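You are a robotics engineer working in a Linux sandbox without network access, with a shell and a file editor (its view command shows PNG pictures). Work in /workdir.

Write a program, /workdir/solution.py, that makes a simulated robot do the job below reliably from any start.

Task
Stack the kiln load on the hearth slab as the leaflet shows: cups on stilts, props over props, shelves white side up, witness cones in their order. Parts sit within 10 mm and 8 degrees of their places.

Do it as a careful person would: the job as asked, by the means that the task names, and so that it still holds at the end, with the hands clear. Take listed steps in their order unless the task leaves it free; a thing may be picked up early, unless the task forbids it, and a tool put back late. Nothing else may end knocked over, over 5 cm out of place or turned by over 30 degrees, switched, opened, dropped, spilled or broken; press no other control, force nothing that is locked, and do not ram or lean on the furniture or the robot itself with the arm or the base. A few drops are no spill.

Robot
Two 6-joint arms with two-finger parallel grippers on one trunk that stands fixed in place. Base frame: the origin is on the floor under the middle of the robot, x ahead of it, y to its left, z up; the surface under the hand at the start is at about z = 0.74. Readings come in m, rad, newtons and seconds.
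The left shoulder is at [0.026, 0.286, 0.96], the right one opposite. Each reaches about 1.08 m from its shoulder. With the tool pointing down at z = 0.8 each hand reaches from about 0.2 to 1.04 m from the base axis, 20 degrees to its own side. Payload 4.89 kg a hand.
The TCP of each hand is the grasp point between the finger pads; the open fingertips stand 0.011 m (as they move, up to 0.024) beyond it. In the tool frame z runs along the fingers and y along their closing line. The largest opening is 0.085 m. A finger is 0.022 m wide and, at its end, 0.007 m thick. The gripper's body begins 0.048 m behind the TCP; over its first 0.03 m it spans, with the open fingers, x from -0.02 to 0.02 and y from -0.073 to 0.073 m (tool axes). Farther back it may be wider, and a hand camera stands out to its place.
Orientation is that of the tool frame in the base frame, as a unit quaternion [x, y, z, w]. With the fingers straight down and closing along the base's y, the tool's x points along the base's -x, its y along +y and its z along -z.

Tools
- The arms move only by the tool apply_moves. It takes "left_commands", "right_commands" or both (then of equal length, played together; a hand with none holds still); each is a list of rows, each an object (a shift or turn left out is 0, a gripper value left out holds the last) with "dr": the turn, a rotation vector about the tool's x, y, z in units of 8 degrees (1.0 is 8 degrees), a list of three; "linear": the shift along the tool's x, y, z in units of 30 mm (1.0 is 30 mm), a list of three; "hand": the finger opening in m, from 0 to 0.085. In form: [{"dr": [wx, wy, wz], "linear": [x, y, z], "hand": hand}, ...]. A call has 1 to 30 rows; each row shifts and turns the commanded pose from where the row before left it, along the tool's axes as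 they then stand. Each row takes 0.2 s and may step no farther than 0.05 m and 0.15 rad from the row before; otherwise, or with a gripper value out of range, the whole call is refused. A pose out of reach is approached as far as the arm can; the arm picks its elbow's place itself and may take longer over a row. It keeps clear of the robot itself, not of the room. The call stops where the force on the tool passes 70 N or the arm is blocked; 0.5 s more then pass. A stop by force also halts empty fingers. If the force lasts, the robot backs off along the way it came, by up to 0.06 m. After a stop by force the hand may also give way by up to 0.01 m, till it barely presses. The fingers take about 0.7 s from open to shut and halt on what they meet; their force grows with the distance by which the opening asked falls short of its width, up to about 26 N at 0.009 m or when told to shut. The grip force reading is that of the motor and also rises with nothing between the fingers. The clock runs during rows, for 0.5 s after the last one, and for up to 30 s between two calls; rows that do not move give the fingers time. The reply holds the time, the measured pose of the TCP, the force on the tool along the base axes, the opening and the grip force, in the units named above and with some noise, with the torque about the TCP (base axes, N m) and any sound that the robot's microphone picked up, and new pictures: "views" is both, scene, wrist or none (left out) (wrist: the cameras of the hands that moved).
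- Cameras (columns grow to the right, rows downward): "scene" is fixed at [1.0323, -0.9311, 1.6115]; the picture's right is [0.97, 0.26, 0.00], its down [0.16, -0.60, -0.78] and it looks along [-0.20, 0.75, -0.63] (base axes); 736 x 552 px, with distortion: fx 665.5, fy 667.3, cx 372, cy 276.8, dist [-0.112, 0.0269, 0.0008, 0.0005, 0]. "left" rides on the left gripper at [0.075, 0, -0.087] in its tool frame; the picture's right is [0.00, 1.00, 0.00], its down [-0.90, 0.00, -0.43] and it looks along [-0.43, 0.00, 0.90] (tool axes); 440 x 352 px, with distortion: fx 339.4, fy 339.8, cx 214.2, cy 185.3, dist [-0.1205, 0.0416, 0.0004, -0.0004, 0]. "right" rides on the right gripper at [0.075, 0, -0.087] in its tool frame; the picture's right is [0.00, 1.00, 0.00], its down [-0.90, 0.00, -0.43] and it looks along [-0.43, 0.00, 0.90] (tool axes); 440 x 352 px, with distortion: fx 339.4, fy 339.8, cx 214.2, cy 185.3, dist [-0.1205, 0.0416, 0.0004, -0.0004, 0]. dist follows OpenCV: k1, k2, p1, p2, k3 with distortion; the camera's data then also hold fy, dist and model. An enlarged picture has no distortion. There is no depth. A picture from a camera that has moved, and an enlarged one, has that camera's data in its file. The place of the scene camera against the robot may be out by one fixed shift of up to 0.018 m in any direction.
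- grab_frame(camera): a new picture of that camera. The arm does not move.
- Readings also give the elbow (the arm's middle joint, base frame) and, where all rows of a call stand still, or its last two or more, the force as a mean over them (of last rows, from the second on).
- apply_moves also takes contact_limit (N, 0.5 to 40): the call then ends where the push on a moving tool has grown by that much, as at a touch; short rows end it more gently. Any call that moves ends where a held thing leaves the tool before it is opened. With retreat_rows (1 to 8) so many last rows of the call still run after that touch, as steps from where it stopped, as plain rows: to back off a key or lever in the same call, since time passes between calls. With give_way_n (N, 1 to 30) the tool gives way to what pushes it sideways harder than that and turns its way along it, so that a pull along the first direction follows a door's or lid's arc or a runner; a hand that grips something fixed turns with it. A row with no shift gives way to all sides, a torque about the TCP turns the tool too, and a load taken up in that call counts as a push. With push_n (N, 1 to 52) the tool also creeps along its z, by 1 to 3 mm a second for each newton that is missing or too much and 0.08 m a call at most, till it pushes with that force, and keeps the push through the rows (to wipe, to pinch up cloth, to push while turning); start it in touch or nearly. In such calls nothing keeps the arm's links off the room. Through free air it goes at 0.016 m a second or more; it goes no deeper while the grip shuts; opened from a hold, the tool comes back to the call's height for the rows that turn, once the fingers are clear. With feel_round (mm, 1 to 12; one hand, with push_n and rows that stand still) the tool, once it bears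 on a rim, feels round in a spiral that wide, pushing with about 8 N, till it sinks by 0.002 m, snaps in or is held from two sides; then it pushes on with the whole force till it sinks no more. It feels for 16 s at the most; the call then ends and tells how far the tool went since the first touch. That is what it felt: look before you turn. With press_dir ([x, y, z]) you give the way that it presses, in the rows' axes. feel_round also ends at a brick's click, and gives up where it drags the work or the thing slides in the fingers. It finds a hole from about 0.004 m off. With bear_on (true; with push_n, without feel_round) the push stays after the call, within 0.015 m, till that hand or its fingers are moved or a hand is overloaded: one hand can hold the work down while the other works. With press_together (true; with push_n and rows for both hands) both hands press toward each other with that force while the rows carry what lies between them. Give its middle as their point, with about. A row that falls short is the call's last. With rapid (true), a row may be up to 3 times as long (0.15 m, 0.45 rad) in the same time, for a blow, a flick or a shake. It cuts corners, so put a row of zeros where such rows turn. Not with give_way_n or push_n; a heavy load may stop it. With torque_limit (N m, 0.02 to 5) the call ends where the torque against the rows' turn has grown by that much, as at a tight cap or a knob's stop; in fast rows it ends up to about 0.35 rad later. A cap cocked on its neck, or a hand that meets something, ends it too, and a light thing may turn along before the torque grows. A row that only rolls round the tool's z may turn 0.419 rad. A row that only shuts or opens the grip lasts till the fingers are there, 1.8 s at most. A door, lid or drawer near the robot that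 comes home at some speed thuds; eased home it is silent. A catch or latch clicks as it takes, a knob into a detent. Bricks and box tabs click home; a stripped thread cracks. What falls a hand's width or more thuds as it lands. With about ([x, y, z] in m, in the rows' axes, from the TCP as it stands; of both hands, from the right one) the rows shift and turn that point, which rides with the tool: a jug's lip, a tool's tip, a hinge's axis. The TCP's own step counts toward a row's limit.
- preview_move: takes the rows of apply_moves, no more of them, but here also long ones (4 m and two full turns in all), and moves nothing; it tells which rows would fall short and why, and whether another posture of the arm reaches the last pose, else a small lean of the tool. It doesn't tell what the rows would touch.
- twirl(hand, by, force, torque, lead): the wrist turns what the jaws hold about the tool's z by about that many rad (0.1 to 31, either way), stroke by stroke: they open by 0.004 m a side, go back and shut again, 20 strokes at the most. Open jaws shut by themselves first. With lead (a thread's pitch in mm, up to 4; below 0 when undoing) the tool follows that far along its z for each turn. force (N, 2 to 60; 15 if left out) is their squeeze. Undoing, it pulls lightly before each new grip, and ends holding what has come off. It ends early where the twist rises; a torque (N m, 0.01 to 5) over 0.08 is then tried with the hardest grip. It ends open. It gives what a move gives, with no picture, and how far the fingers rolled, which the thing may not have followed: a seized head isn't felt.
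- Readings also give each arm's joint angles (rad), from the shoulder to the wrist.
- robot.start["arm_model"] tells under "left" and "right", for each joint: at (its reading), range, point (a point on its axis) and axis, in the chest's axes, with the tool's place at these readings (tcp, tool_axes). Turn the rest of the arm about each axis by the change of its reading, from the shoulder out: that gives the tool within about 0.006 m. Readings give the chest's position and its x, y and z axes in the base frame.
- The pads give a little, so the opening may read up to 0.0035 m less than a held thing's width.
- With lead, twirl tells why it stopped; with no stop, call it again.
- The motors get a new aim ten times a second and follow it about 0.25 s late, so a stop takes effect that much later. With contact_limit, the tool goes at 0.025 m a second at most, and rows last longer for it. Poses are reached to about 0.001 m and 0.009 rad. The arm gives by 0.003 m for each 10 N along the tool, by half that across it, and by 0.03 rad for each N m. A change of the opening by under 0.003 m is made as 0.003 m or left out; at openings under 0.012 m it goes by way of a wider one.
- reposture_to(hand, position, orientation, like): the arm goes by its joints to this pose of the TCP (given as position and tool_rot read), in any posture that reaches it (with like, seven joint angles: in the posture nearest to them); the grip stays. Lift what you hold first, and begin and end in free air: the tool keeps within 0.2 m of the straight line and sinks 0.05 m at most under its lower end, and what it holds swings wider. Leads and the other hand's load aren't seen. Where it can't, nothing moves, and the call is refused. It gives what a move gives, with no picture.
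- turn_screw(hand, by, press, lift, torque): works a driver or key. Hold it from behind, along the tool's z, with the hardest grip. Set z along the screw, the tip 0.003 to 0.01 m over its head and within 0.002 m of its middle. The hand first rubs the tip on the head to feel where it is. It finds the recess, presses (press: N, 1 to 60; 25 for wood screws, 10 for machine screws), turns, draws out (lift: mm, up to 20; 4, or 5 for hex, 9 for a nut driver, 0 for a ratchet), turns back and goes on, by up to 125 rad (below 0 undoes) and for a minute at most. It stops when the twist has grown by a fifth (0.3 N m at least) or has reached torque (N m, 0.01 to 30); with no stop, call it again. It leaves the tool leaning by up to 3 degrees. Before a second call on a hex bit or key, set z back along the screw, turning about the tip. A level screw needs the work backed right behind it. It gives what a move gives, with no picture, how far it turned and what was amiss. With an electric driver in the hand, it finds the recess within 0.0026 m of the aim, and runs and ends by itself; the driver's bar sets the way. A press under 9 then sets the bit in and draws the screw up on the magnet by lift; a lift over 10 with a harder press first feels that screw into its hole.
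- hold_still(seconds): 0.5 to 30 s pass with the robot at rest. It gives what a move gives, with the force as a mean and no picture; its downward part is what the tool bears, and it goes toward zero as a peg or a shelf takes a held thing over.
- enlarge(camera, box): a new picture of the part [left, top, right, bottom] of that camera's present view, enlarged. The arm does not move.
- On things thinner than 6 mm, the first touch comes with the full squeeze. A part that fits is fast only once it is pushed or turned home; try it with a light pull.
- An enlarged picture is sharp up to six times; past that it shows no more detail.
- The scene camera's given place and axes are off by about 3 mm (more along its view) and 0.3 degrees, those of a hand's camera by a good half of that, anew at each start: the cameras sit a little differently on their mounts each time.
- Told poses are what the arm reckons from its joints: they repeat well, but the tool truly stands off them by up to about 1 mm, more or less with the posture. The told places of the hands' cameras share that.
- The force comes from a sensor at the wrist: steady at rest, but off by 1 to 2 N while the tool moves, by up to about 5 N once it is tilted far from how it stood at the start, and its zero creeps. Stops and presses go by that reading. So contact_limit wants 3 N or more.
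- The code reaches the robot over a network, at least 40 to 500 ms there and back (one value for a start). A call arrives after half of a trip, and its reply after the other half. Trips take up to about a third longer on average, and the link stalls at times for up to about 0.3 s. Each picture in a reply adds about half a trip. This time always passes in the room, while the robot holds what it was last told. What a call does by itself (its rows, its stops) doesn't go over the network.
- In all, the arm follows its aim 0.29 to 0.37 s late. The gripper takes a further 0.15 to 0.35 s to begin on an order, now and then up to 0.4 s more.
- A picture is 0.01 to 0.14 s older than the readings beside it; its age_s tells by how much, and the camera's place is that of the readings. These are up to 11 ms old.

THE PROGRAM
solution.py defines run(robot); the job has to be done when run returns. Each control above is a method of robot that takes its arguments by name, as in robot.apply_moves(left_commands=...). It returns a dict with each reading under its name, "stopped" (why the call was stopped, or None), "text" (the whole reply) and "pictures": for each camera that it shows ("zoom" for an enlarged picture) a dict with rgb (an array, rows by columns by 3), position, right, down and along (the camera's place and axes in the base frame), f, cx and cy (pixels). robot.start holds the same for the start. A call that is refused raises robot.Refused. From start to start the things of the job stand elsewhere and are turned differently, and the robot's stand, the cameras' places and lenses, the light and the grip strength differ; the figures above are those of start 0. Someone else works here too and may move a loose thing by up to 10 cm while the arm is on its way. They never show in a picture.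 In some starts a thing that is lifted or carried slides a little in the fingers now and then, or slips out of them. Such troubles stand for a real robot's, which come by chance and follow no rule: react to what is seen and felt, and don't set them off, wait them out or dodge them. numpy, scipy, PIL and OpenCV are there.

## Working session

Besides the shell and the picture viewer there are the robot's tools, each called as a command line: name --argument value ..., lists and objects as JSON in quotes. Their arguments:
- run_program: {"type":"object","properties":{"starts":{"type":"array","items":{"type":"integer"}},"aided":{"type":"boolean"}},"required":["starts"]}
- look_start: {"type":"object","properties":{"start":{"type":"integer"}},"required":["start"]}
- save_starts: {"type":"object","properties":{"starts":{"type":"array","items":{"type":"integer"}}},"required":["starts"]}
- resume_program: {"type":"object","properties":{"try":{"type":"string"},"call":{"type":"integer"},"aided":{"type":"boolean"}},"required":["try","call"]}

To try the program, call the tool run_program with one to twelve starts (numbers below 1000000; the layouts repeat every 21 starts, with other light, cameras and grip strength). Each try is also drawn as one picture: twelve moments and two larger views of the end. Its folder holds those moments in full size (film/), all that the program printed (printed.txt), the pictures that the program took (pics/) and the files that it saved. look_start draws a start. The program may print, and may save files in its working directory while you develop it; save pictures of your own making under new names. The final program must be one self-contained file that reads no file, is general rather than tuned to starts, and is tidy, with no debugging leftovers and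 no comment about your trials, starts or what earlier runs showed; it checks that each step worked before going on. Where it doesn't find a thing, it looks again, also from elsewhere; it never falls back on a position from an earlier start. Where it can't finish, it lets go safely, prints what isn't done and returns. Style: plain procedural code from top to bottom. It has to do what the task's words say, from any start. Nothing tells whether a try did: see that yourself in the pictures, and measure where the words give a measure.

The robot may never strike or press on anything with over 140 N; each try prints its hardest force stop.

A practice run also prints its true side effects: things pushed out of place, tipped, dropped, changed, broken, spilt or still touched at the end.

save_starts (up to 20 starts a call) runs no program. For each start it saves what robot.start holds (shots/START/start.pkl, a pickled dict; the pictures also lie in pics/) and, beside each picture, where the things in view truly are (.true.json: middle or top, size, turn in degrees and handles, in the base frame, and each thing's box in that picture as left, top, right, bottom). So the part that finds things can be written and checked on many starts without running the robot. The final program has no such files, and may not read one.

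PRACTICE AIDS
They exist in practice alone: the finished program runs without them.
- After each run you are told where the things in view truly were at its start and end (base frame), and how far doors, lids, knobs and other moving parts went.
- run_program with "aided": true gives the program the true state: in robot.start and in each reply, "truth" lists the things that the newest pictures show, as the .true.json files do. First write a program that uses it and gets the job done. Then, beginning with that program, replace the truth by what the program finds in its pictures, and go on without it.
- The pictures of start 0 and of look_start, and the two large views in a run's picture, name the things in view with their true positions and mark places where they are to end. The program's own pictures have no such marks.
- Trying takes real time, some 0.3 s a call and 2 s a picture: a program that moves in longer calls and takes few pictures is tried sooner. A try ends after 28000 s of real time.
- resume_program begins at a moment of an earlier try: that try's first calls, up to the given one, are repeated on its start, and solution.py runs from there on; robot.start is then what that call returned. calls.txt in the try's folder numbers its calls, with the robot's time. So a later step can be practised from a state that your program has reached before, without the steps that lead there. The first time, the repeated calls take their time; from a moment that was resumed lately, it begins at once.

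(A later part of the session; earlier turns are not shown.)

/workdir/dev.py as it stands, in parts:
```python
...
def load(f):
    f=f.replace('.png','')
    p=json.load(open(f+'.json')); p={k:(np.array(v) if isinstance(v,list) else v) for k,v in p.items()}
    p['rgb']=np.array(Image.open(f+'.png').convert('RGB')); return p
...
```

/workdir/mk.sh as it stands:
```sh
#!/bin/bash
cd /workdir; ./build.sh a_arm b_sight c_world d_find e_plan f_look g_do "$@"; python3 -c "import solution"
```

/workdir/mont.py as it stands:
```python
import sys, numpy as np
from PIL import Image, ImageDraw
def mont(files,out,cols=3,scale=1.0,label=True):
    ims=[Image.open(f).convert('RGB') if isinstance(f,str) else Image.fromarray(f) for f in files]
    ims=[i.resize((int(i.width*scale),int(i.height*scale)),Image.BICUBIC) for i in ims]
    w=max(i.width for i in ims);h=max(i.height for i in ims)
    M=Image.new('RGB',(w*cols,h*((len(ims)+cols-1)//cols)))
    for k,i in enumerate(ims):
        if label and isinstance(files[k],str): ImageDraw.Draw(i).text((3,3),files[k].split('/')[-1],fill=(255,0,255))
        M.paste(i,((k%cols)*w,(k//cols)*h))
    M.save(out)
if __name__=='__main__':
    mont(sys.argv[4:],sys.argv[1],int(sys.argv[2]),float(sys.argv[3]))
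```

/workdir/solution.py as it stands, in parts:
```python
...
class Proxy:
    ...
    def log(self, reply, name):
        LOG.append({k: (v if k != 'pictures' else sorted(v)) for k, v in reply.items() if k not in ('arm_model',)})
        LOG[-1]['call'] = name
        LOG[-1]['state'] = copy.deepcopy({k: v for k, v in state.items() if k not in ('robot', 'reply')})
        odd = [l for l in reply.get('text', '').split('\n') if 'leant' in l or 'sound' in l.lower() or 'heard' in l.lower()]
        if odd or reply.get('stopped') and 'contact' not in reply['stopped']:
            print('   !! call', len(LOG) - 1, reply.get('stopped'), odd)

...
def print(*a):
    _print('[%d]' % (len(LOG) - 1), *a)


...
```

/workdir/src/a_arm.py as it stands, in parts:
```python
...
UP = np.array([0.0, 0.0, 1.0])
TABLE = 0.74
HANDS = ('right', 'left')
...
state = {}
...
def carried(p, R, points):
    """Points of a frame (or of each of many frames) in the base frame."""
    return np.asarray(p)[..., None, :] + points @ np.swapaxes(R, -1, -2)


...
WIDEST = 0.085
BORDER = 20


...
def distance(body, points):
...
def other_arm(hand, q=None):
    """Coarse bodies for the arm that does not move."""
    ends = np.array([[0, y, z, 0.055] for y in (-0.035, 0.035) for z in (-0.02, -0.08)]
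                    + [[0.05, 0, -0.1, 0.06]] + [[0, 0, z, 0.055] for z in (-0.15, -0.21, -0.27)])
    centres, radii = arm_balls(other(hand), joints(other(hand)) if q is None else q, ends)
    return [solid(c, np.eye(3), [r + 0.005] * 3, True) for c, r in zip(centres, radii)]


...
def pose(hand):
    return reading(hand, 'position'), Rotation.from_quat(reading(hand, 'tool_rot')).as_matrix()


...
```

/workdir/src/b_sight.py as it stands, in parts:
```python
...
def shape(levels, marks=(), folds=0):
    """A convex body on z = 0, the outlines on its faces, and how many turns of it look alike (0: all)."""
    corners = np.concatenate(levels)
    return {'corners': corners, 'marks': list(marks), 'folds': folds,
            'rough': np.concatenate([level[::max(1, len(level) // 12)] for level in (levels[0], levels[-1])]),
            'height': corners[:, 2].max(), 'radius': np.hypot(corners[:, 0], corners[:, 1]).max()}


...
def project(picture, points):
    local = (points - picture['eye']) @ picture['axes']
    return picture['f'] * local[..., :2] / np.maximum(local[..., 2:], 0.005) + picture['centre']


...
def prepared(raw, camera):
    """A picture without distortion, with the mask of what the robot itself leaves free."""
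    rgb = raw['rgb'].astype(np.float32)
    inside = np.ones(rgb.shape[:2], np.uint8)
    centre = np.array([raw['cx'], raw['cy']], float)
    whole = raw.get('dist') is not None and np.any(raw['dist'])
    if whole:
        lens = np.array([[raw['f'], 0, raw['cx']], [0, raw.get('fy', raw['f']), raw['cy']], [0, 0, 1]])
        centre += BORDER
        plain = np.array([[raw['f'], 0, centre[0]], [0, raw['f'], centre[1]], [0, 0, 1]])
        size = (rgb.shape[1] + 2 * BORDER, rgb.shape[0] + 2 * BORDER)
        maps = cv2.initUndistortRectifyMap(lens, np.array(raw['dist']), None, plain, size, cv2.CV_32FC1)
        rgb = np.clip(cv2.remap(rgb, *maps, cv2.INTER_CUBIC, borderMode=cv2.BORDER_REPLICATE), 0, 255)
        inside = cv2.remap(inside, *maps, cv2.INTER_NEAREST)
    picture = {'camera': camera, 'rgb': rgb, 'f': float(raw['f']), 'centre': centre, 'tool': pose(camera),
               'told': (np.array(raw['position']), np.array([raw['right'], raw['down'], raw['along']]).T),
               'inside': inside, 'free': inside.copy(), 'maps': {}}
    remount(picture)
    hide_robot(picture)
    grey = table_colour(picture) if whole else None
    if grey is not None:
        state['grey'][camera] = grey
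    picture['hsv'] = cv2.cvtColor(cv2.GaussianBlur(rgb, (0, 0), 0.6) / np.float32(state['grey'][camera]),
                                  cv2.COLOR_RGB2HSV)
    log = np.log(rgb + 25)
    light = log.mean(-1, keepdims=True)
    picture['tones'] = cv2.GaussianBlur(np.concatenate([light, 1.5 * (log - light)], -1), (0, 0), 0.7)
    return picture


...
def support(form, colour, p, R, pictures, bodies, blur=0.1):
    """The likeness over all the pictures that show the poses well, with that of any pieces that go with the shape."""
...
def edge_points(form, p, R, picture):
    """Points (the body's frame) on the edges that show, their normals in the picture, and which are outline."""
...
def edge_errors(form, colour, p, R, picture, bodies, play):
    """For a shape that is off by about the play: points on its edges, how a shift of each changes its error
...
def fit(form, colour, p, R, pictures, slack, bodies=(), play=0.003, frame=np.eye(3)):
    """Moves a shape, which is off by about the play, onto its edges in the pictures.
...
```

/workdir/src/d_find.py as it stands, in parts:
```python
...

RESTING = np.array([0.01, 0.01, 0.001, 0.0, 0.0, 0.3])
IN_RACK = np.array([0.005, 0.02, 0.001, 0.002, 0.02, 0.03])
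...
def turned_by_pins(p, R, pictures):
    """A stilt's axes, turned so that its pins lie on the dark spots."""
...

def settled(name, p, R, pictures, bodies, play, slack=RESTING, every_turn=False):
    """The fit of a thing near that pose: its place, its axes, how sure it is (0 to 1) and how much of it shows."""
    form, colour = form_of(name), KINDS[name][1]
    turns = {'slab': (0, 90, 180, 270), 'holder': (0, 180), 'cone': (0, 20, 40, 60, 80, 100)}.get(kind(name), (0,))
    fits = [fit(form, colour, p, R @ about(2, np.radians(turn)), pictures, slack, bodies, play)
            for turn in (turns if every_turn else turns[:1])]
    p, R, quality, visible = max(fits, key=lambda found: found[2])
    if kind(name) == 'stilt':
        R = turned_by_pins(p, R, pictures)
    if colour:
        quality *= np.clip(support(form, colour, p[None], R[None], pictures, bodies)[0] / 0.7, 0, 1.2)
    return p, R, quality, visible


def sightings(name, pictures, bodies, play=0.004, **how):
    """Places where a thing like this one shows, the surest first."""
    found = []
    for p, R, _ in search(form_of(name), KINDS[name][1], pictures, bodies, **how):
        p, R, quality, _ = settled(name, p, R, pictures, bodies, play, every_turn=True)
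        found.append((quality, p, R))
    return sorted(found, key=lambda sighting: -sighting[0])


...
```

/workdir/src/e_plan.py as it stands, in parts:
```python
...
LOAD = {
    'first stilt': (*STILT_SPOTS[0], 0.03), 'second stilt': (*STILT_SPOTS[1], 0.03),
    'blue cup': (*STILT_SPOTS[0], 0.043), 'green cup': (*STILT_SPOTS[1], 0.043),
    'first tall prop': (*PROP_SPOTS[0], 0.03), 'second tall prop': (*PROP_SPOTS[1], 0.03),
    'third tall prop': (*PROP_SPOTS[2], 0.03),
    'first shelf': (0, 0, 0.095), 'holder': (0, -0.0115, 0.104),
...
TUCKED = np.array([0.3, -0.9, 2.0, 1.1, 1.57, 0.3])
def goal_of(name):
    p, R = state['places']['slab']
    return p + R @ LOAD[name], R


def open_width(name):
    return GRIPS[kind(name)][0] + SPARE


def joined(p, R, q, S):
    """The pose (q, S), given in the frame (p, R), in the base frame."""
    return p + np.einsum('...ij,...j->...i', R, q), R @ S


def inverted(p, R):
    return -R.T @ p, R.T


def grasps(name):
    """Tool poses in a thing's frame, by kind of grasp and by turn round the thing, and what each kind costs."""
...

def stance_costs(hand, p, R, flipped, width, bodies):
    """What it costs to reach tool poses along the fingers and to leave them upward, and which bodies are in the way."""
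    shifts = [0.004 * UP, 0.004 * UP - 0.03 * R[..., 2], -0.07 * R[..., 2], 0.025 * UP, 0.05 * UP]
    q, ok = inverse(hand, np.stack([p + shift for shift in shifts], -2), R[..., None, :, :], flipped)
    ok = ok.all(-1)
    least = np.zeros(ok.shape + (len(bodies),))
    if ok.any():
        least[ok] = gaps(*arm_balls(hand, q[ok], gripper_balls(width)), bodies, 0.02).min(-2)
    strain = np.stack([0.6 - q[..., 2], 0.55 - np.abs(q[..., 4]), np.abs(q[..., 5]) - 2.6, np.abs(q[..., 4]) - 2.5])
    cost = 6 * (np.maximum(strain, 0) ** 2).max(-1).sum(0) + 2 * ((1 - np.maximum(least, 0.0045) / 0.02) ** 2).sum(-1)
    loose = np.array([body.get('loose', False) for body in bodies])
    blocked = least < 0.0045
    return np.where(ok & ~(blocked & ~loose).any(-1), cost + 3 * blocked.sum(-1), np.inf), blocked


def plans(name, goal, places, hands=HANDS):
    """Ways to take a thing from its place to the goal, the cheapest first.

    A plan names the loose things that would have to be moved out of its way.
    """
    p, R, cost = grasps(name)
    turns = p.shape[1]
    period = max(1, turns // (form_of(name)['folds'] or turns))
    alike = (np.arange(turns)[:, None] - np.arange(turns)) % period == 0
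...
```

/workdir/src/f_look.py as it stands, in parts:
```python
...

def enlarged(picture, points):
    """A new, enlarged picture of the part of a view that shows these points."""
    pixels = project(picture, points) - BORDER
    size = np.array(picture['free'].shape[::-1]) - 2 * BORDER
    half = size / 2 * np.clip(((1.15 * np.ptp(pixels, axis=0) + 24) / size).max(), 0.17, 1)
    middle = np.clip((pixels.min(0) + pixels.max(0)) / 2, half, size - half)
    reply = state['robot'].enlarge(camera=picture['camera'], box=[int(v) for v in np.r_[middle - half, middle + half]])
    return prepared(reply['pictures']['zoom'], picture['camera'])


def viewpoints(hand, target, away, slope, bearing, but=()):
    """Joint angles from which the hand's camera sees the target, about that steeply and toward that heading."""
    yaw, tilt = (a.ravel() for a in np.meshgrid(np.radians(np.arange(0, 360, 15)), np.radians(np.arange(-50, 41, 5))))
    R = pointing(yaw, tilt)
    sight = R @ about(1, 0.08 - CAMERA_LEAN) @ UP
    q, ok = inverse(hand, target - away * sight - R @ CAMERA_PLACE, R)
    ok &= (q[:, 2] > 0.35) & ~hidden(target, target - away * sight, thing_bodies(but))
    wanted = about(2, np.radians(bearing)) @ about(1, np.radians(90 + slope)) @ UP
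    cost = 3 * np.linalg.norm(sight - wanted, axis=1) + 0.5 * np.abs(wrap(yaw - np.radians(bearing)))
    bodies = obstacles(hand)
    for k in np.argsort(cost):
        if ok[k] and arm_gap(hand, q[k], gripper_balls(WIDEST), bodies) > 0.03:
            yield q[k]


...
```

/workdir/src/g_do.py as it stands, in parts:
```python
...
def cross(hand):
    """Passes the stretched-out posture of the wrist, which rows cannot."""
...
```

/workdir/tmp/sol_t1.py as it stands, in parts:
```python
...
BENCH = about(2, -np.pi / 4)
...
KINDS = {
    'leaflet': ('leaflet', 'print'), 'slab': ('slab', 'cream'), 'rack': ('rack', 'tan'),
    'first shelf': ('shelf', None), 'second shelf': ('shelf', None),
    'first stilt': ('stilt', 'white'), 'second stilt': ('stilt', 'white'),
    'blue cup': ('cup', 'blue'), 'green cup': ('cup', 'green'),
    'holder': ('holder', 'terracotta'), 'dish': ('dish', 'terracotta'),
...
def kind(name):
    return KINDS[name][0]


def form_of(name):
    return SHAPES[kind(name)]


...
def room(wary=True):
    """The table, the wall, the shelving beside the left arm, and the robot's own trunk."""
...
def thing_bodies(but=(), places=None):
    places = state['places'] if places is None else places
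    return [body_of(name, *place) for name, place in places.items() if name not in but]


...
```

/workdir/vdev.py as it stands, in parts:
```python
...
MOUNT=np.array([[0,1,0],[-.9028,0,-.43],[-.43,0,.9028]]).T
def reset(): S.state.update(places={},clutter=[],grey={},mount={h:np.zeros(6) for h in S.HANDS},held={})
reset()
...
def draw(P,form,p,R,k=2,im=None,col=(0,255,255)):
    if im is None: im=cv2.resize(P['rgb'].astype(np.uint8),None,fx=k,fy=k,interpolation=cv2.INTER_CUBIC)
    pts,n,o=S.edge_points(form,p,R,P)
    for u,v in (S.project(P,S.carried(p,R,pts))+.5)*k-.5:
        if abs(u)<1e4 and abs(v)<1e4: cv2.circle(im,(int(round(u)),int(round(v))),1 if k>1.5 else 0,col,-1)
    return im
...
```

View /workdir/runs/026_start1/film.png

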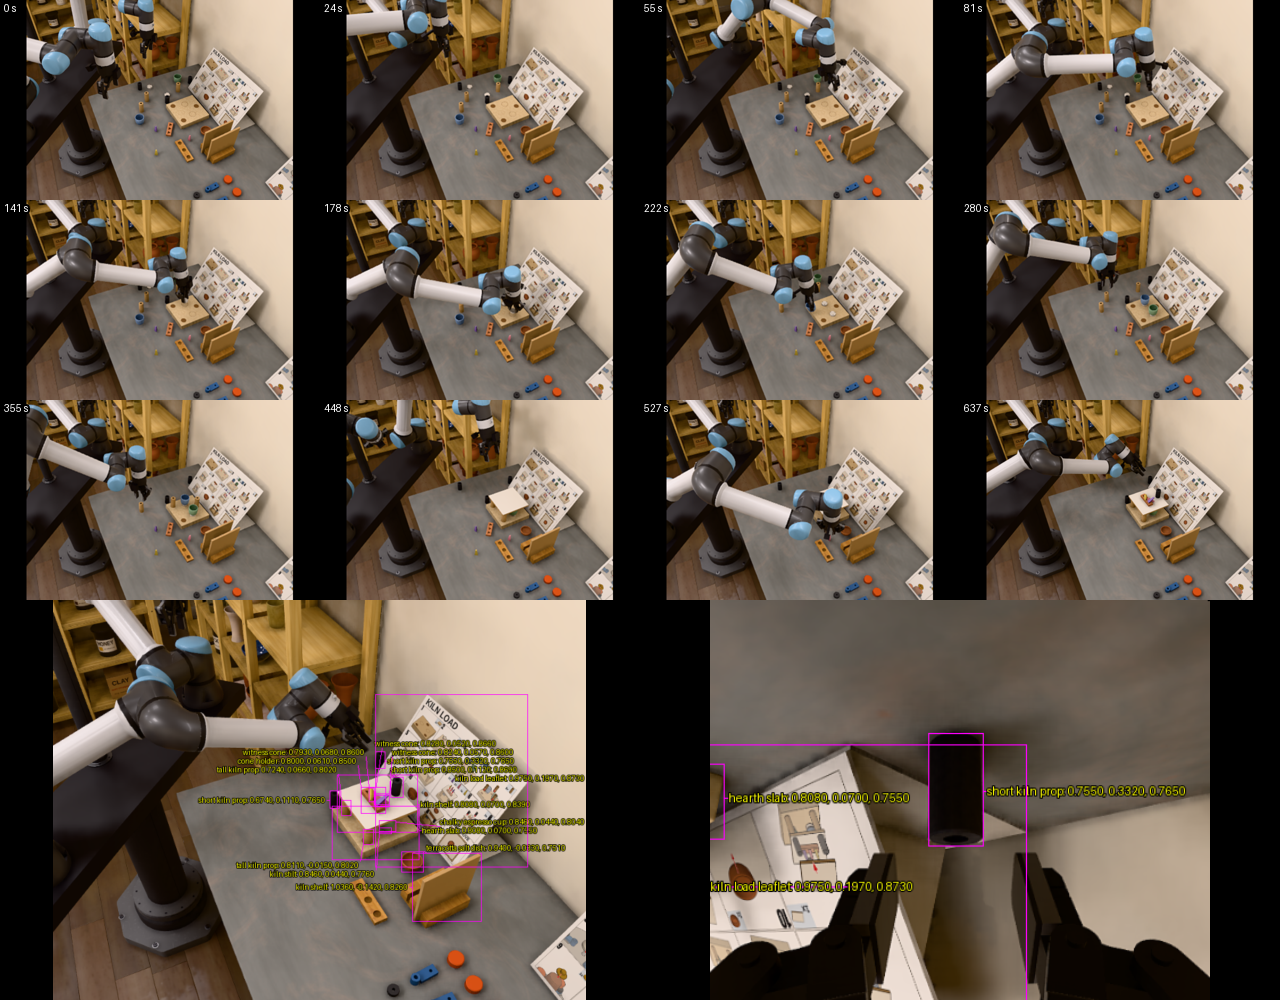

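```bash
cd /workdir; for d in runs/024_start2[1-6] runs/026_start1; do echo $d $(ls -l --time-style=+%T $d/pics | awk 'NR>1{print $6}' | sort | sed -n '1p;$p') $(ls -l --time-style=+%T $d/solution.py $d/film.png $d/log.pkl| awk '{print $6}'); done; ls runs/026_start1/pics | grep png | tr '\n' ' '; sed -n '115,132p' runs/026_start1/calls.txt; sed 's/stopped in row \([0-9]*\) (right hand): the force on.*/touch \1/' runs/026_start1/printed.txt | grep -v "!! call.*touch" | sed -n 70,82p; python3 - <<'E'
import pickle,numpy as np
np.set_printoptions(precision=2,suppress=True,linewidth=200)
L=pickle.load(open('runs/026_start1/log.pkl','rb'))
print({h:(m[:3]*1000,np.degrees(m[3:])) for h,m in L[30]['state']['mount'].items()})
for n in range(115,131): print(n,L[n]['call'],L[n].get('t'),L[n].get('right_force'),L[n].get('right_ft_torque'),L[n].get('right_opening'),np.round(L[n].get('right_joint angles',[0]),2))
print(L[32]['text'])
E
```

```text
runs/024_start21 00:00:00 00:00:00 00:00:00 01:54:36 01:54:11
runs/024_start22 00:00:00 00:00:00 00:00:00 01:53:36 01:53:12
runs/024_start23 00:00:00 00:00:00 00:00:00 01:53:42 01:53:13
runs/024_start24 00:00:00 00:00:00 00:00:00 01:54:10 01:53:41
runs/024_start25 00:00:00 00:00:00 00:00:00 01:53:45 01:53:16
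runs/024_start26 00:00:00 00:00:00 00:00:00 01:54:12 01:53:46
runs/026_start1 00:00:00 00:00:00 00:00:00 02:43:57 02:31:26
000_left.png 000_right.png 000_scene.png 002_right.png 004_right.png 005_right.png 007_right.png 008_right.png 010_right.png 011_right.png 013_right.png 016_left.png 018_left.png 021_left.png 022_left.png 026_right.png 028_right.png 029_right.png 033_right.png 034_right.png 036_zoom.png 043_right.png 050_right.png 051_zoom.png 052_right.png 053_zoom.png 062_right.png 068_right.png 070_zoom.png 071_right.png 081_right.png 087_right.png 088_right.png 095_right.png 101_right.png 102_right.png 111_right.png 116_right.png 117_right.png 124_right.png 130_right.png 131_right.png 139_right.png 145_right.png 146_right.png 157_right.png 158_left.png 163_right.png 167_left.png 168_zoom.png 174_left.png 180_left.png 181_zoom.png 183_right.png 184_zoom.png 191_right.png 196_right.png 197_right.png 199_zoom.png 206_right.png 212_right.png 213_right.png 214_zoom.png 221_right.png 227_right.png 228_right.png 234_right.png 240_right.png 241_right.png 115 389.0 s apply_moves
116 396.5 s apply_moves
117 398.4 s apply_moves
118 401.1 s apply_moves
119 403.6 s apply_moves
120 405.9 s apply_moves
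121 414.0 s apply_moves
122 415.5 s apply_moves
123 417.7 s reposture_to
124 421.9 s apply_moves
125 427.9 s apply_moves
126 429.4 s apply_moves
127 431.3 s apply_moves
128 433.8 s apply_moves
129 436.5 s apply_moves
130 439.1 s apply_moves
131 447.7 s apply_moves
132 450.5 s apply_moves
[155]    held yellow cone 0.85 [ 1.97  0.03 -0.47] [ 0.07 -0.43  0.03] [ 0.2 -1.1  0.8] [0.17 0.05 0.04]
[158]    down yellow cone True [-0.68  0.58  3.22] [ 0.5 -0.7  2.1]
[160]    look yellow cone 0.06 [-0.58 -0.56 -0.04] [-0.   -0.   -0.47]
[160]    off [-0.88  0.17  0.  ] -119.97029202546284
[160] pink cone right 2.329315531917942 [] tilt 12.0026952528657
[162]    look pink cone 0.84 [-0.63  0.78 -0.77] [  0.    -0.   121.73]
[166]    grip pink cone 0.0137 33.4 [-0.07  0.37  0.09]
[169]    held pink cone 0.89 [-3.2   0.82  2.21] [-0.03  1.01  0.03] [ 0.  -0.6  0.8] [ 0.12 -0.01  0.  ]
[172]    down pink cone True [1.02 0.13 9.98] [ 0.3 -1.2  3.4]
[174]    look pink cone 0.06 [ 3.05 -0.67  0.04] [ 0.  -0.  -1.6]
[174]    off [0.86 0.62 0.  ] 0.062142203901312094
[174] purple cone right 2.2041122458989717 [] tilt 12.00269525682235
[176]    look purple cone 0.83 [ 1.09  0.92 -1.05] [ -0.     0.   119.97]
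{'right': (array([ 2.6 ,  0.11, -2.12]), array([-0.04,  0.09,  0.01])), 'left': (array([ 1.22, -1.24, -3.32]), array([ 0.04, -0.03,  0.01]))}
115 apply_moves 389.0 [0.8, -1.3, 0.2] [0.2, 0.07, 0.12] 0.0229 [ 0.07  1.02  0.    0.65  2.08  1.22 -0.69]
116 apply_moves 396.5 [1.1, -1.5, 0.2] [0.22, 0.12, 0.14] 0.0229 [0.07 1.   0.   0.7  2.09 1.23 2.46]
117 apply_moves 398.4 [1.3, -1.8, 0.3] [0.24, 0.14, 0.18] 0.0229 [0.08 1.07 0.   0.65 2.12 1.23 2.46]
118 apply_moves 401.1 [0.8, -1.6, 0.1] [0.21, 0.08, 0.14] 0.0229 [0.09 1.15 0.   0.56 2.11 1.24 2.48]
119 apply_moves 403.6 [1.6, -0.5, 1.2] [0.22, 0.12, 0.11] 0.0089 [0.09 1.16 0.   0.55 2.1  1.24 2.48]
120 apply_moves 405.9 [0.7, -1.0, -4.1] [0.12, 0.1, 0.08] 0.0089 [0.1  1.12 0.   0.47 2.   1.24 2.49]
121 apply_moves 414.0 [1.5, -0.4, -5.5] [-0.11, -0.17, 0.25] 0.0089 [-0.    0.43  0.    1.45  0.31  0.3   1.57]
122 apply_moves 415.5 [1.8, -0.4, -5.6] [-0.08, -0.15, 0.29] 0.0089 [-0.    0.46  0.    1.5   0.36  0.3   1.55]
123 reposture_to 417.7 [2.5, -1.9, -5.2] [-0.16, -0.05, 0.49] 0.0089 [ 0.    0.45  0.    1.5   0.36 -0.3   1.56]
124 apply_moves 421.9 [2.3, -3.6, -5.3] [-0.09, 0.19, 0.71] 0.0089 [ 0.45  0.81  0.    1.59  0.84 -1.72  1.57]
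125 apply_moves 427.9 [2.4, -3.5, -5.2] [-0.09, 0.19, 0.69] 0.0089 [ 0.45  0.81  0.    1.59  0.84 -1.72  1.57]
126 apply_moves 429.4 [2.7, -4.1, -5.1] [-0.11, 0.21, 0.78] 0.0089 [ 0.45  0.82  0.    1.61  0.87 -1.72  1.57]
127 apply_moves 431.3 [2.7, -3.7, -5.2] [-0.11, 0.18, 0.73] 0.0089 [ 0.45  0.85  0.    1.61  0.89 -1.72  1.57]
128 apply_moves 433.8 [2.9, -3.8, -4.2] [-0.09, 0.08, 0.75] 0.0089 [ 0.45  0.85  0.    1.61  0.9  -1.72  1.57]
129 apply_moves 436.5 [3.1, -4.4, -1.2] [0.11, -0.13, 0.83] 0.0237 [ 0.45  0.85  0.    1.6   0.89 -1.72  1.57]
130 apply_moves 439.1 [3.1, -4.0, -1.2] [0.11, -0.12, 0.78] 0.0237 [ 0.47  0.78  0.    1.79  1.01 -1.74  1.57]
t: 146.7
left_position: [0.1311, 0.2581, 1.1584]
left_tool_rot: [0.001, 1.0, -0.002, -0.001]
left_force: [0.0, -0.6, 0.4]
left_ft_torque: [0.1, 0.01, 0.01]
left_opening: 0.0851
left_grip_force: 0.1
left_joint angles: [0.288, -0.908, 0.0, 2.005, 1.098, 1.567, 0.286]
left_elbow: [-0.2631, 0.5079, 1.222]
right_position: [0.7792, 0.1054, 0.7979]
right_tool_rot: [0.121, 0.988, -0.014, 0.098]
right_force: [0.5, -0.3, 1.3]
right_ft_torque: [0.04, 0.06, 0.01]
right_opening: 0.0333
right_grip_force: 32.4
right_joint angles: [0.518, 1.114, 0.0, 0.785, 2.04, 1.709, 0.754]
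right_elbow: [0.3879, -0.2249, 1.1479]
right joints allow a turn about the tool's z of: [2.269, -3.665]
chest position: [-0.0001, -0.0, 0.96]
chest axes: [[1.0, 0.0, 0.0], [0.0, 1.0, 0.0], [0.0, 0.0, 1.0]]
stopped in row 9 (right hand): the force on the tool changed by as much as was asked; the commanded pose now lies on the row's line, as far along as the tool got
```

```bash
cd /workdir; P=runs/026_start1/pics; python3 mont.py tmp/m.png 3 1 $P/183_right.png $P/184_zoom.png $P/191_right.png $P/196_right.png $P/206_right.png $P/181_zoom.png; python3 -c "
from PIL import Image; print(Image.open('$P/184_zoom.png').size)"; cat $P/184_zoom.json
```

```text
(440, 351)
{"position": [0.7429, -0.2512, 0.9474], "right": [-0.9645, 0.264, 0.0021], "down": [0.2639, 0.9643, 0.0238], "along": [0.0043, 0.0235, -0.9997], "f": 1982.4, "cx": 209.3, "cy": 200.4, "age_s": 0.04}
```

View /workdir/tmp/m.png

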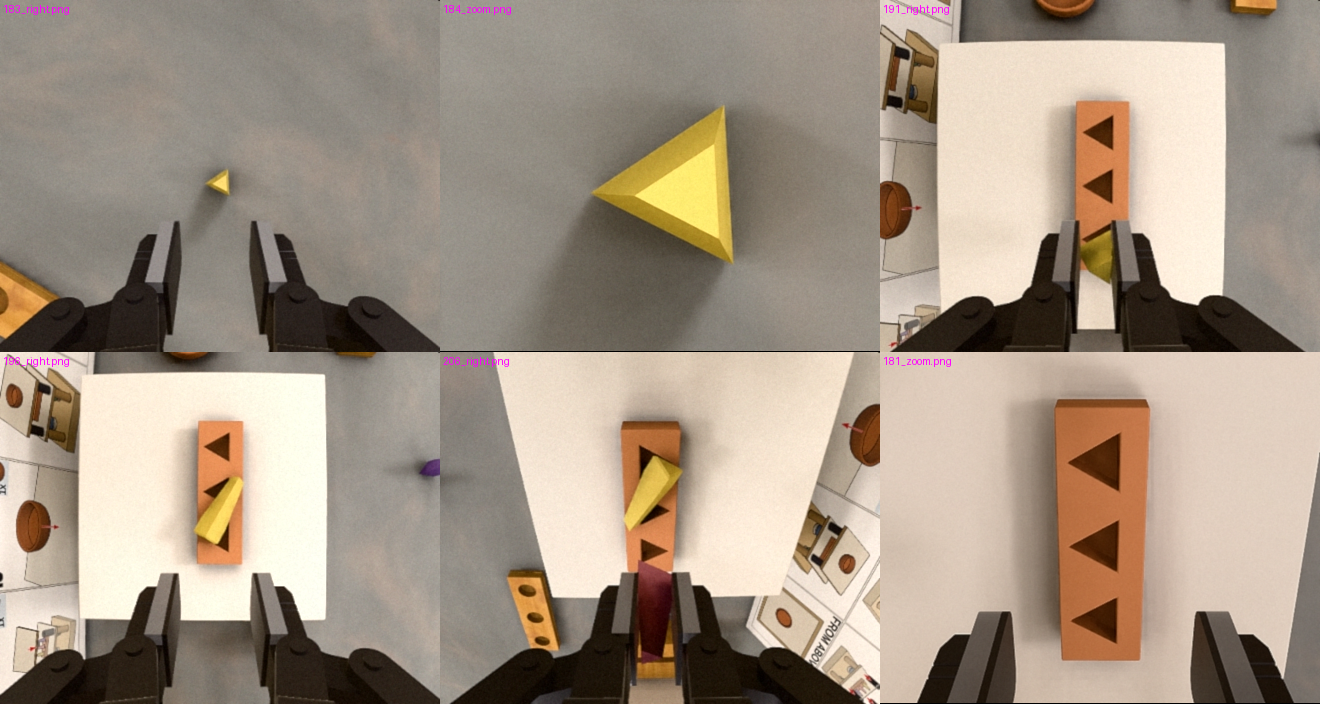

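```bash
cd /workdir; cat >> vdev.py <<'E'
class Run:
    """a recorded try: pictures by call number, with the program's state at that call"""
    def __init__(s,d):
        s.d=glob.glob(f'/workdir/runs/{d}*')[0]; s.L=pickle.load(open(s.d+'/log.pkl','rb'))
        F=sorted(glob.glob(s.d+'/pics/*.png')); nums=sorted({os.path.basename(f).split('_')[0] for f in F},key=int)
        s.num=dict(zip([n for n,r in enumerate(s.L) if r.get('pictures')],nums))
    def at(s,n,later=0):
        import copy
        S.state.update(copy.deepcopy(s.L[min(n+later,len(s.L)-1)]['state']))
        k=n
        while 'right_position' not in s.L[k]: k-=1
        S.state['reply']=s.L[k]
    def pic(s,n,cam=None,later=0):
        s.at(n,later); c=s.L[n]['pictures']; name='zoom' if 'zoom' in c else (cam or c[0])
        raw=load(f'{s.d}/pics/{s.num[n]}_{name}')
        if name=='zoom': cam=min(S.HANDS,key=lambda h:np.linalg.norm(S.pose(h)[0]-raw['position']))
        else: cam=name
        return S.prepared(raw,cam)
E
cat > tmp/t2.py <<'E'
from vdev import *
r=Run('026'); ims=[]
for n,name in ((101,'second tall prop'),(114,'third tall prop'),(89,'first tall prop'),(146,'holder'),(149,'yellow cone')):
    P=r.pic(n,later=1); p,R=S.state['places'][name]; F=S.form_of(name); B=S.thing_bodies([name])
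    p,R,q,v=S.fit(F,S.KINDS[name][1],p,R,[P],S.RESTING,B,.002)
    print(name,q,v,S.support(F,S.KINDS[name][1],p[None],R[None],[P],B),p)
    pts,push,found,w,hits,shown=S.edge_errors(F,S.KINDS[name][1],p,R,P,B,.0002)
    if name in('holder','yellow cone'):
        loc=(pts-p)@R; out=S.edge_points(F,p,R,P)[2]; mm=1000/np.linalg.norm(push,axis=1)
        for k in range(0,len(pts),4):
            if shown[k]: print(out[k],np.round(loc[k]*1000,1),round(found[k]*mm[k],2),end='; ')
    ims.append(draw(P,F,p,R,1))
mont(ims,'tmp/m.png',3,1)
E
python3 - < tmp/t2.py
```

```text
second tall prop 0.6944864857249564 1.0 [0.31] [0.72 0.07 0.77]
third tall prop 0.7286183487120503 1.0 [0.28] [ 0.81 -0.02  0.77]
first tall prop 0.769868614200095 1.0 [0.52] [0.85 0.11 0.77]
holder 0.9500157734958841 1.0 [0.77] [0.8  0.06 0.85]
True [ 42.1 -13.5  12.5] -0.01; True [ 34.6 -13.5  12.5] -0.01; True [ 26.8 -13.5  12.5] -0.02; True [ 18.6 -13.5  12.5] -0.0; True [ 10.2 -13.5  12.5] 0.0; True [  1.4 -13.5  12.5] -0.03; True [ -7.8 -13.5  12.5] -0.03; True [-17.4 -13.5  12.5] 0.0; True [-27.4 -13.5  12.5] 0.0; True [-37.9 -13.5  12.5] -0.04; True [-43.   -8.7  12.5] -0.04; True [-43.    0.3  12.5] -0.0; True [-43.    9.4  12.5] -0.05; True [-37.1  13.5  12.5] -0.06; True [-26.6  13.5  12.5] 0.09; True [-16.7  13.5  12.5] 0.2; True [-7.1 13.5 12.5] 0.09; True [ 2.1 13.5 12.5] 0.07; True [10.9 13.5 12.5] 0.13; True [19.3 13.5 12.5] 0.06; True [27.4 13.5 12.5] 0.02; True [35.2 13.5 12.5] 0.01; True [42.7 13.5 12.5] -0.12; True [43.   8.6  0. ] -0.03; True [43.   0.7  0. ] -0.02; True [43.  -7.3  0. ] -0.01; True [ 43.  -13.5   8.1] -0.24; False [36.5 13.5 12.5] 0.02; False [28.8 13.5 12.5] 0.06; False [20.9 13.5 12.5] 0.13; False [12.6 13.5 12.5] 0.08; False [ 3.9 13.5 12.5] 0.06; False [-5.1 13.5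 12.5] 0.12; False [-14.5  13.5  12.5] 0.18; False [-24.3  13.5  12.5] 0.07; False [-34.6  13.5  12.5] -0.04; False [-43.   11.6  12.5] -0.04; False [-43.    2.6  12.5] -0.06; False [-43.   -6.4  12.5] -0.02; False [-40.7 -13.5  12.5] -0.04; False [-30.2 -13.5  12.5] 0.02; False [-20.1 -13.5  12.5] -0.04; False [-10.5 -13.5  12.5] -0.01; False [ -1.3 -13.5  12.5] 0.0; False [  7.6 -13.5  12.5] -0.03; False [ 16.1 -13.5  12.5] -0.03; False [ 24.2 -13.5  12.5] 0.01; False [ 32.1 -13.5  12.5] -0.03; False [ 39.6 -13.5  12.5] -0.03; False [43.  -9.5 12.5] 0.02; False [43.  -2.2 12.5] 0.05; False [43.   5.2 12.5] 0.03; False [43.  12.6 12.5] -0.02; False [-31.1   3.2  12.5] 0.01; False [-35.9  -5.1  12.5] 0.09; False [-25.3  -5.1  12.5] 0.12; False [-19.4  -2.8  12.5] -0.15; False [-24.1   5.2  12.5] -0.16; False [-1.6  7.6 12.5] -0.06; False [-5.8  0.3 12.5] -0.04; False [-6.4 -5.2 12.5] -0.01; False [ 2.6 -5.2 12.5] 0.14; False [ 7.8 -3.2 12.5] -0.11; False [ 3.7  4.  12.5] -0.08; False [26.5  9.5 12.5] -0.09; False [22.6  2.6 12.5] -0.14; False [18.5 -4.4 12.5] -0.14; False [25.4 -5.1 12.5] 0.12; False [33.4 -5.2 12.5] 0.11; False [33.4 -0.7 12.5] -0.08; False [29.5  6.  12.5] -0.06; yellow cone 0.9311882377079593 1.0 [0.76] [ 0.74 -0.25  0.74]
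True [ 7.8 -4.6  9.5] 0.04; True [ 6.2 -4.6  9.5] 0.0; True [ 4.6 -4.6  9.5] 0.03; True [ 3.  -4.6  9.5] 0.04; True [ 1.4 -4.6  9.5] 0.03; True [-0.2 -4.6  9.5] 0.05; True [-1.8 -4.6  9.5] 0.05; True [-3.4 -4.6  9.5] 0.05; True [-5.  -4.6  9.5] 0.04; True [-6.6 -4.6  9.5] 0.01; True [-8.  -4.6  2.9] 0.02; True [-7.2 -3.2  0. ] 0.0; True [-6.4 -1.8 -0. ] 0.02; True [-5.5 -0.3  0. ] 0.01; True [-4.7  1.1 -0. ] 0.02; True [-3.9  2.6  0. ] 0.02; True [-3.  4. -0.] 0.01; True [-2.2  5.5 -0. ] 0.04; True [-1.3  6.9 -0. ] 0.03; True [-0.5  8.4 -0. ] 0.01; True [0.1 9.1 9.5] 0.01; True [0.9 7.7 9.5] 0.02; True [1.7 6.3 9.5] 0.02; True [2.5 4.9 9.5] 0.02; True [3.3 3.5 9.5] 0.03; True [4.1 2.1 9.5] 0.03; True [4.9 0.8 9.5] 0.02; True [ 5.7 -0.6  9.5] 0.02; True [ 6.5 -2.   9.5] 0.02; True [ 7.3 -3.4  9.5] 0.01; False [-0.1  4.7 39.8] -0.02; False [-0.8  3.5 39.8] -0.03; False [-1.5  2.3 39.8] -0.02; False [-2.1  1.1 39.8] -0.01; False [-2.8 -0.1 39.8] -0.01; False [-3.5 -1.3 39.8] -0.01; False [-4.1 -2.4 39.8] -0.06; False [-2.7 -2.4 39.8] -0.07; False [-1.4 -2.4 39.8] -0.07; False [-0.  -2.4 39.8] -0.07; False [ 1.4 -2.4 39.8] -0.05; False [ 2.7 -2.4 39.8] -0.03; False [ 4.1 -2.4 39.8] 0.05; False [ 3.5 -1.3 39.8] -0.11; False [ 2.8 -0.1 39.8] -0.1; False [ 2.1  1.1 39.8] -0.1; False [ 1.5  2.3 39.8] -0.09; False [ 0.8  3.5 39.8] -0.09; False [ 0.1  4.7 39.8] -0.1; 
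```

View /workdir/tmp/m.png

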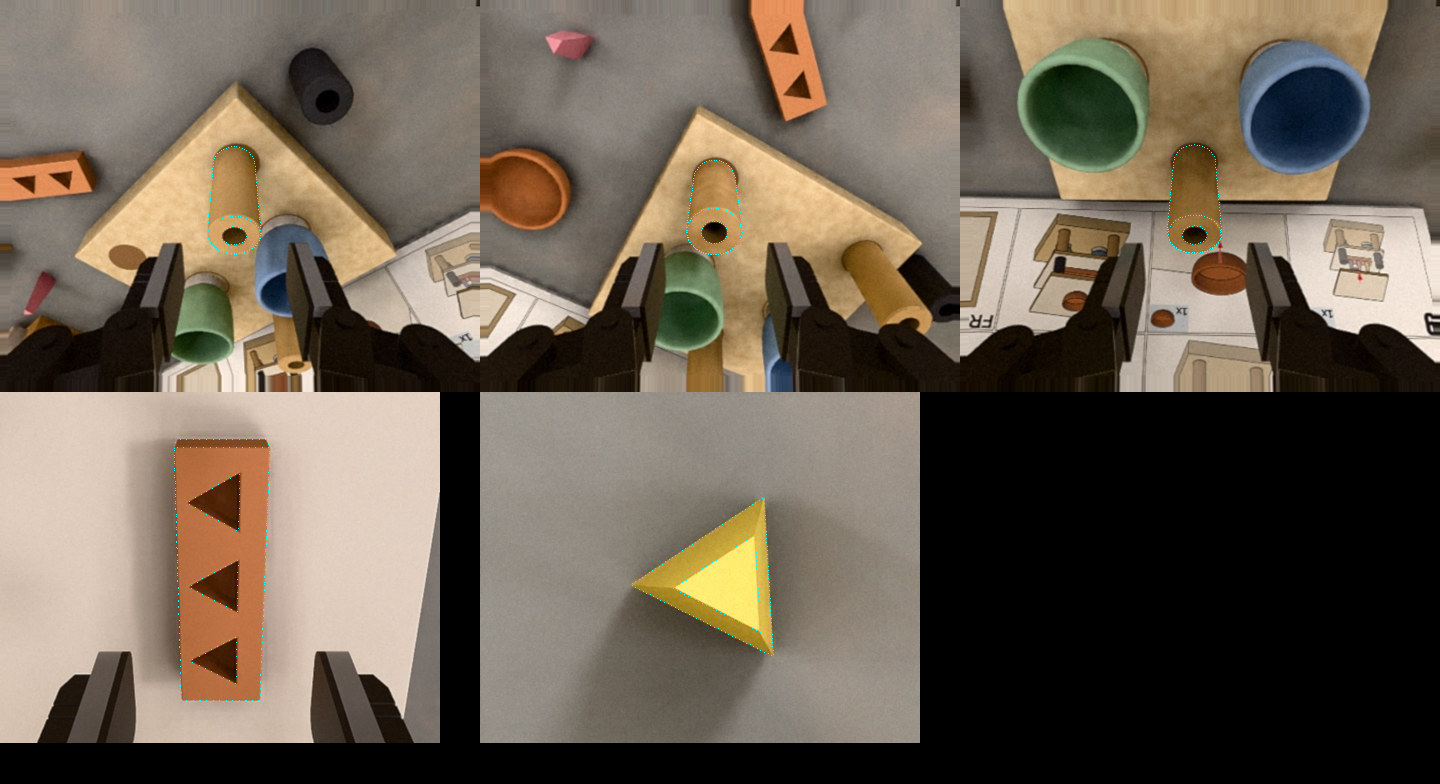

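```bash
cd /workdir; python3 - <<'E'
s=open('src/d_find.py').read()
s=s.replace("RESTING = np.array([0.01, 0.01, 0.001, 0.0, 0.0, 0.3])","RESTING = np.array([0.01, 0.01, 0.0, 0.0, 0.0, 0.3])")
old=s[s.index('def settled'):s.index('def sightings')]
new='''def settled(name, p, R, pictures, bodies, play, every_turn=False, contrast=0.7):
    """The fit of a resting thing near that pose: its place, its axes, how sure it is and how much of it shows."""
    form, colour = form_of(name), KINDS[name][1]
    turns = {'slab': (0, 90, 180, 270), 'holder': (0, 180), 'cone': (0, 20, 40, 60, -40, -20)}.get(kind(name), (0,))
    slack = RESTING * [1, 1, 1, 1, 1, form['folds'] > 0 and kind(name) != 'stilt']
    fits = [fit(form, colour, p, R @ about(2, np.radians(turn)), pictures, slack, bodies, play)
            for turn in (turns if every_turn else turns[:1])]
    p, R, quality, visible = max(fits, key=lambda found: found[2])
    if kind(name) == 'stilt':
        R = turned_by_pins(p, R, pictures)
    if colour:
        quality *= np.clip(support(form, colour, p[None], R[None], pictures, bodies)[0] / contrast, 0, 1)
    return p, R, quality, visible


'''
s=s.replace(old,new)
open('src/d_find.py','w').write(s)

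s=open('src/b_sight.py').read()
s=s.replace("    if grey is not None:\n        state['grey'][camera] = grey\n","    if grey is not None:\n        state['grey'][camera] = grey\n    if whole:\n        state['lens'][camera] = {key: picture[key] for key in ('eye', 'axes', 'f', 'centre', 'tool')}\n")
open('src/b_sight.py','w').write(s)
s=open('vdev.py').read()
s=s.replace("held={})","held={},lens={})")
open('vdev.py','w').write(s)

s=open('src/f_look.py').read()
old=s[s.index('def enlarged'):s.index('def viewpoints')]
new='''def enlarged(hand, points):
    """A new, enlarged picture of the part of a hand's view that shows these points."""
    lens = state['lens'][hand]
    pixels = project(lens, carried(*lens['tool'], carried(*inverted(*pose(hand)), points))) - BORDER
    half = FRAME / 2 * np.clip(((1.1 * np.ptp(pixels, axis=0) + 24) / FRAME).max(), 0.17, 0.99)
    middle = np.clip((pixels.min(0) + pixels.max(0)) / 2, half, FRAME - half)
    reply = state['robot'].enlarge(camera=hand, box=[int(v) for v in np.r_[middle - half, middle + half]])
    return prepared(reply['pictures']['zoom'], hand)


'''
s=s.replace(old,new)
open('src/f_look.py','w').write(s)
s=open('src/a_arm.py').read()
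s=s.replace("BORDER = 20\n","FRAME, BORDER = np.array([440, 352]), 20\n")
open('src/a_arm.py','w').write(s)

s=open('src/e_plan.py').read()
s=s.replace(", 15)",", 10)")
old=s[s.index('def plans('):]
new='''def plans(name, goal, places, hands=HANDS, near=False):
    """Ways to take a thing from its place to the goal, the cheapest first; with near, those of a hand already there.

    A plan names the loose things that would have to be moved out of its way.
    """
    p, R, cost = grasps(name)
    turns = p.shape[1]
    period = max(1, turns // (form_of(name)['folds'] or turns))
    alike = (np.arange(turns)[:, None] - np.arange(turns)) % period == 0
    found = []
    for hand in hands:
        bodies = room() + other_arm(hand, TUCKED) + state['clutter'] + thing_bodies([name], places)
        ends, costs, blocked = [], [], []
        for origin, axes in (places[name], goal):
            in_socket = kind(name) == 'cone' and origin[2] > TABLE + 0.05
            ends.append((*joined(origin + in_socket * 0.006 * UP, axes, p, R), kind(name) == 'shelf' and axes[2, 2] > 0.7))
            tool, turn, _ = ends[-1]
            strain, hits = stance_costs(hand, *ends[-1], open_width(name), bodies, 0.003 if near else 0.005)
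            if kind(name) == 'shelf':
                strain += (np.sum(np.cross(tool + 0.008 * turn[..., 2] - origin, UP) * turn[..., 1], -1) / 0.02) ** 2
            costs.append(strain + in_socket * 6 * (0.15 - turn[..., 2, 0]) ** 2)
            blocked.append(hits)
        if near:
            costs[0] += 0.5 * np.linalg.norm(ends[0][1] - pose(hand)[1], axis=(-1, -2))
        total = cost[:, None, None] + costs[0][:, :, None] + costs[1][:, None] + 0.8 * (hand == 'left')
        total[:, ~alike] = np.inf
        for k, i, j in zip(*np.unravel_index(np.argsort(total, axis=None)[:12], total.shape)):
            if np.isfinite(total[k, i, j]):
                found.append({'cost': total[k, i, j], 'hand': hand, 'grasp': (p[k, i], R[k, i]),
                              'take': (ends[0][0][k, i], ends[0][1][k, i], ends[0][2]),
                              'leave': (ends[1][0][k, j], ends[1][1][k, j], ends[1][2]),
                              'blockers': [bodies[n]['name'] for n in np.flatnonzero(blocked[0][k, i] | blocked[1][k, j])]})
    return sorted(found, key=lambda plan: plan['cost'])


def free_spots(places, away_from):
    """Spots on the table with room round them, clear of the shelves' way to the slab and of that point."""
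    spots = np.array(list(product(np.arange(0.26, 0.9, 0.02), np.arange(0.18, 0.56, 0.02), [TABLE]))) @ BENCH.T
    room_round = np.min([distance(body, spots + 0.008 * UP) for body in state['clutter'] + thing_bodies((), places)], 0)
    far = np.linalg.norm((spots - away_from)[:, :2], axis=1)
    cost = (far - 40 * np.minimum(room_round, 0.09)
            + 10 * np.maximum(0.42 - np.linalg.norm(spots - places['slab'][0], axis=1), 0))
    cost[(far < 0.06) | (room_round < 0.05)] = np.inf
    while np.isfinite(cost.min()):
        spot = spots[cost.argmin()]
        cost[np.linalg.norm(spots - spot, axis=1) < 0.07] = np.inf
        yield spot


def halfway_place(name, later):
    """A place on the table to which a thing can go now, and from which it can go on among the later places."""
    places, best = state['places'], (np.inf, None)
    turns = np.radians([0] if form_of(name)['folds'] == 0 else [0, 40, 80] if kind(name) != 'holder' else [0, 90, 180, 270])
    for rank, spot in enumerate(islice(free_spots(places, places[name][0]), 10)):
        for place in ((spot, about(2, turn)) for turn in turns):
            for first in plans(name, place, places)[:1]:
                for second in plans(name, goal_of(name), dict(later, **{name: place}))[:1]:
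                    best = min(best, (first['cost'] + second['cost'] + 0.3 * rank, place), key=lambda option: option[0])
        if best[0] < 4 + rank:
            break
    print('   halfway', name, best[0], best[1] and best[1][0] @ BENCH)
    if best[1] is None:
        raise RuntimeError('no hand can take the ' + name)
    return best[1]
'''
s=s.replace(old,new)
s=s.replace("def stance_costs(hand, p, R, flipped, width, bodies):","def stance_costs(hand, p, R, flipped, width, bodies, clearance):")
s=s.replace("np.maximum(least, 0.0045)","np.maximum(least, clearance)").replace("blocked = least < 0.0045","blocked = least < clearance")
s=s.replace("    loose = np.array([body.get('loose', False) for body in bodies])\n","    loose = np.array([body.get('name') in LOAD and body['centre'][2] < TABLE + 0.034 for body in bodies])\n")
open('src/e_plan.py','w').write(s)
E
./mk.sh z_dev
cat > tmp/t3.py <<'E'
from vdev import *
import time
from multiprocessing import Pool
cv2.setNumThreads(1)
def one(s):
    S.state.update(pickle.load(open(f'tmp/world{s}.pkl','rb'))); now=S.state['places']; t=time.time()
    for n in now:
        if S.kind(n) not in('shelf','leaflet'): now[n][0][2]=.74
    d=lambda n:np.linalg.norm(now[n][0]-now['slab'][0])
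    if d('first shelf')>d('second shelf'): now['first shelf'],now['second shelf']=now['second shelf'],now['first shelf']
    o=[]; pl=dict(now); S.print=lambda *a:o.append(' '.join(str(np.round(x,2)) if not isinstance(x,str) and x is not None else str(x) for x in a))
    for n in S.LOAD:
        g=S.goal_of(n); P=S.plans(n,g,pl); tag=n
        if not P or P[0]['cost']>4 or P[0]['blockers']:
            o.append(tag+(':NONE' if not P else ':%.1f %s'%(P[0]['cost'],P[0]['blockers'])))
            for m in (P[0]['blockers'] if P and P[0]['blockers'] else [n]):
                if 'shelf' in m: continue
                try:
                    h=S.halfway_place(m,pl); b=S.plans(m,h,now)[0]; o.append('%s %.1f t%d %s'%(b['hand'],b['cost'],np.degrees(np.arccos(-b['take'][1][2,2]*.9999)),b['blockers'])); now[m]=pl[m]=h
                except RuntimeError as e: o.append('FAIL %s'%(now[m][0]@S.BENCH))
        elif P[0]['hand']=='left': o.append(n+' left')
        pl[n]=g
    return '%2d %.0fs '%(s,time.time()-t)+' | '.join(o)
with Pool(2) as p:
    for o in p.imap(one,range(21)): print(o)
E
OMP_NUM_THREADS=1 python3 -c "exec(open('tmp/t3.py').read())"
```

```text
 0 10s first shelf:5.0 []
 1 10s 
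 2 11s second short prop:NONE |    halfway second short prop inf None | FAIL [0.24 0.85 0.74]
 3 9s 
 4 11s third tall prop:NONE |    halfway third tall prop inf None | FAIL [0.24 0.87 0.74] | first shelf:6.7 []
 5 12s third tall prop:NONE |    halfway third tall prop inf None | FAIL [0.24 0.83 0.74] | pink cone:NONE |    halfway pink cone 5.35 [0.88 0.38 0.74] | right 3.2 t45 []
 6 10s pink cone:NONE |    halfway pink cone inf None | FAIL [0.91 0.62 0.74]
 7 11s pink cone:6.1 ['third short prop'] |    halfway third short prop 0.09 [0.26 0.28 0.74] | right 0.1 t12 []
 8 10s second stilt:6.7 ['first short prop'] |    halfway first short prop 0.14 [0.26 0.26 0.74] | right 0.0 t0 [] | yellow cone:4.1 [] |    halfway yellow cone 2.57 [0.88 0.34 0.74] | right 1.1 t12 []
 9 9s 
10 10s 
11 8s 
12 8s 
13 9s 
14 10s holder:NONE |    halfway holder 2.67 [0.66 0.18 0.74] | right 1.4 t12 []
15 9s purple cone:NONE |    halfway purple cone 3.58 [0.26 0.28 0.74] | right 1.6 t24 []
16 12s third tall prop:NONE |    halfway third tall prop inf None | FAIL [0.29 0.82 0.74] | first shelf:6.7 [] | purple cone:NONE |    halfway purple cone 3.08 [0.88 0.3  0.74] | right 1.1 t24 []
17 12s third tall prop:NONE |    halfway third tall prop inf None | FAIL [0.3  0.8  0.74]
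18 11s second short prop:NONE |    halfway second short prop inf None | FAIL [0.34 0.8  0.74] | second shelf:10.5 []
19 11s second short prop:NONE |    halfway second short prop inf None | FAIL [0.33 0.86 0.74]
20 12s first tall prop:NONE |    halfway first tall prop inf None | FAIL [0.27 0.82 0.74]
```

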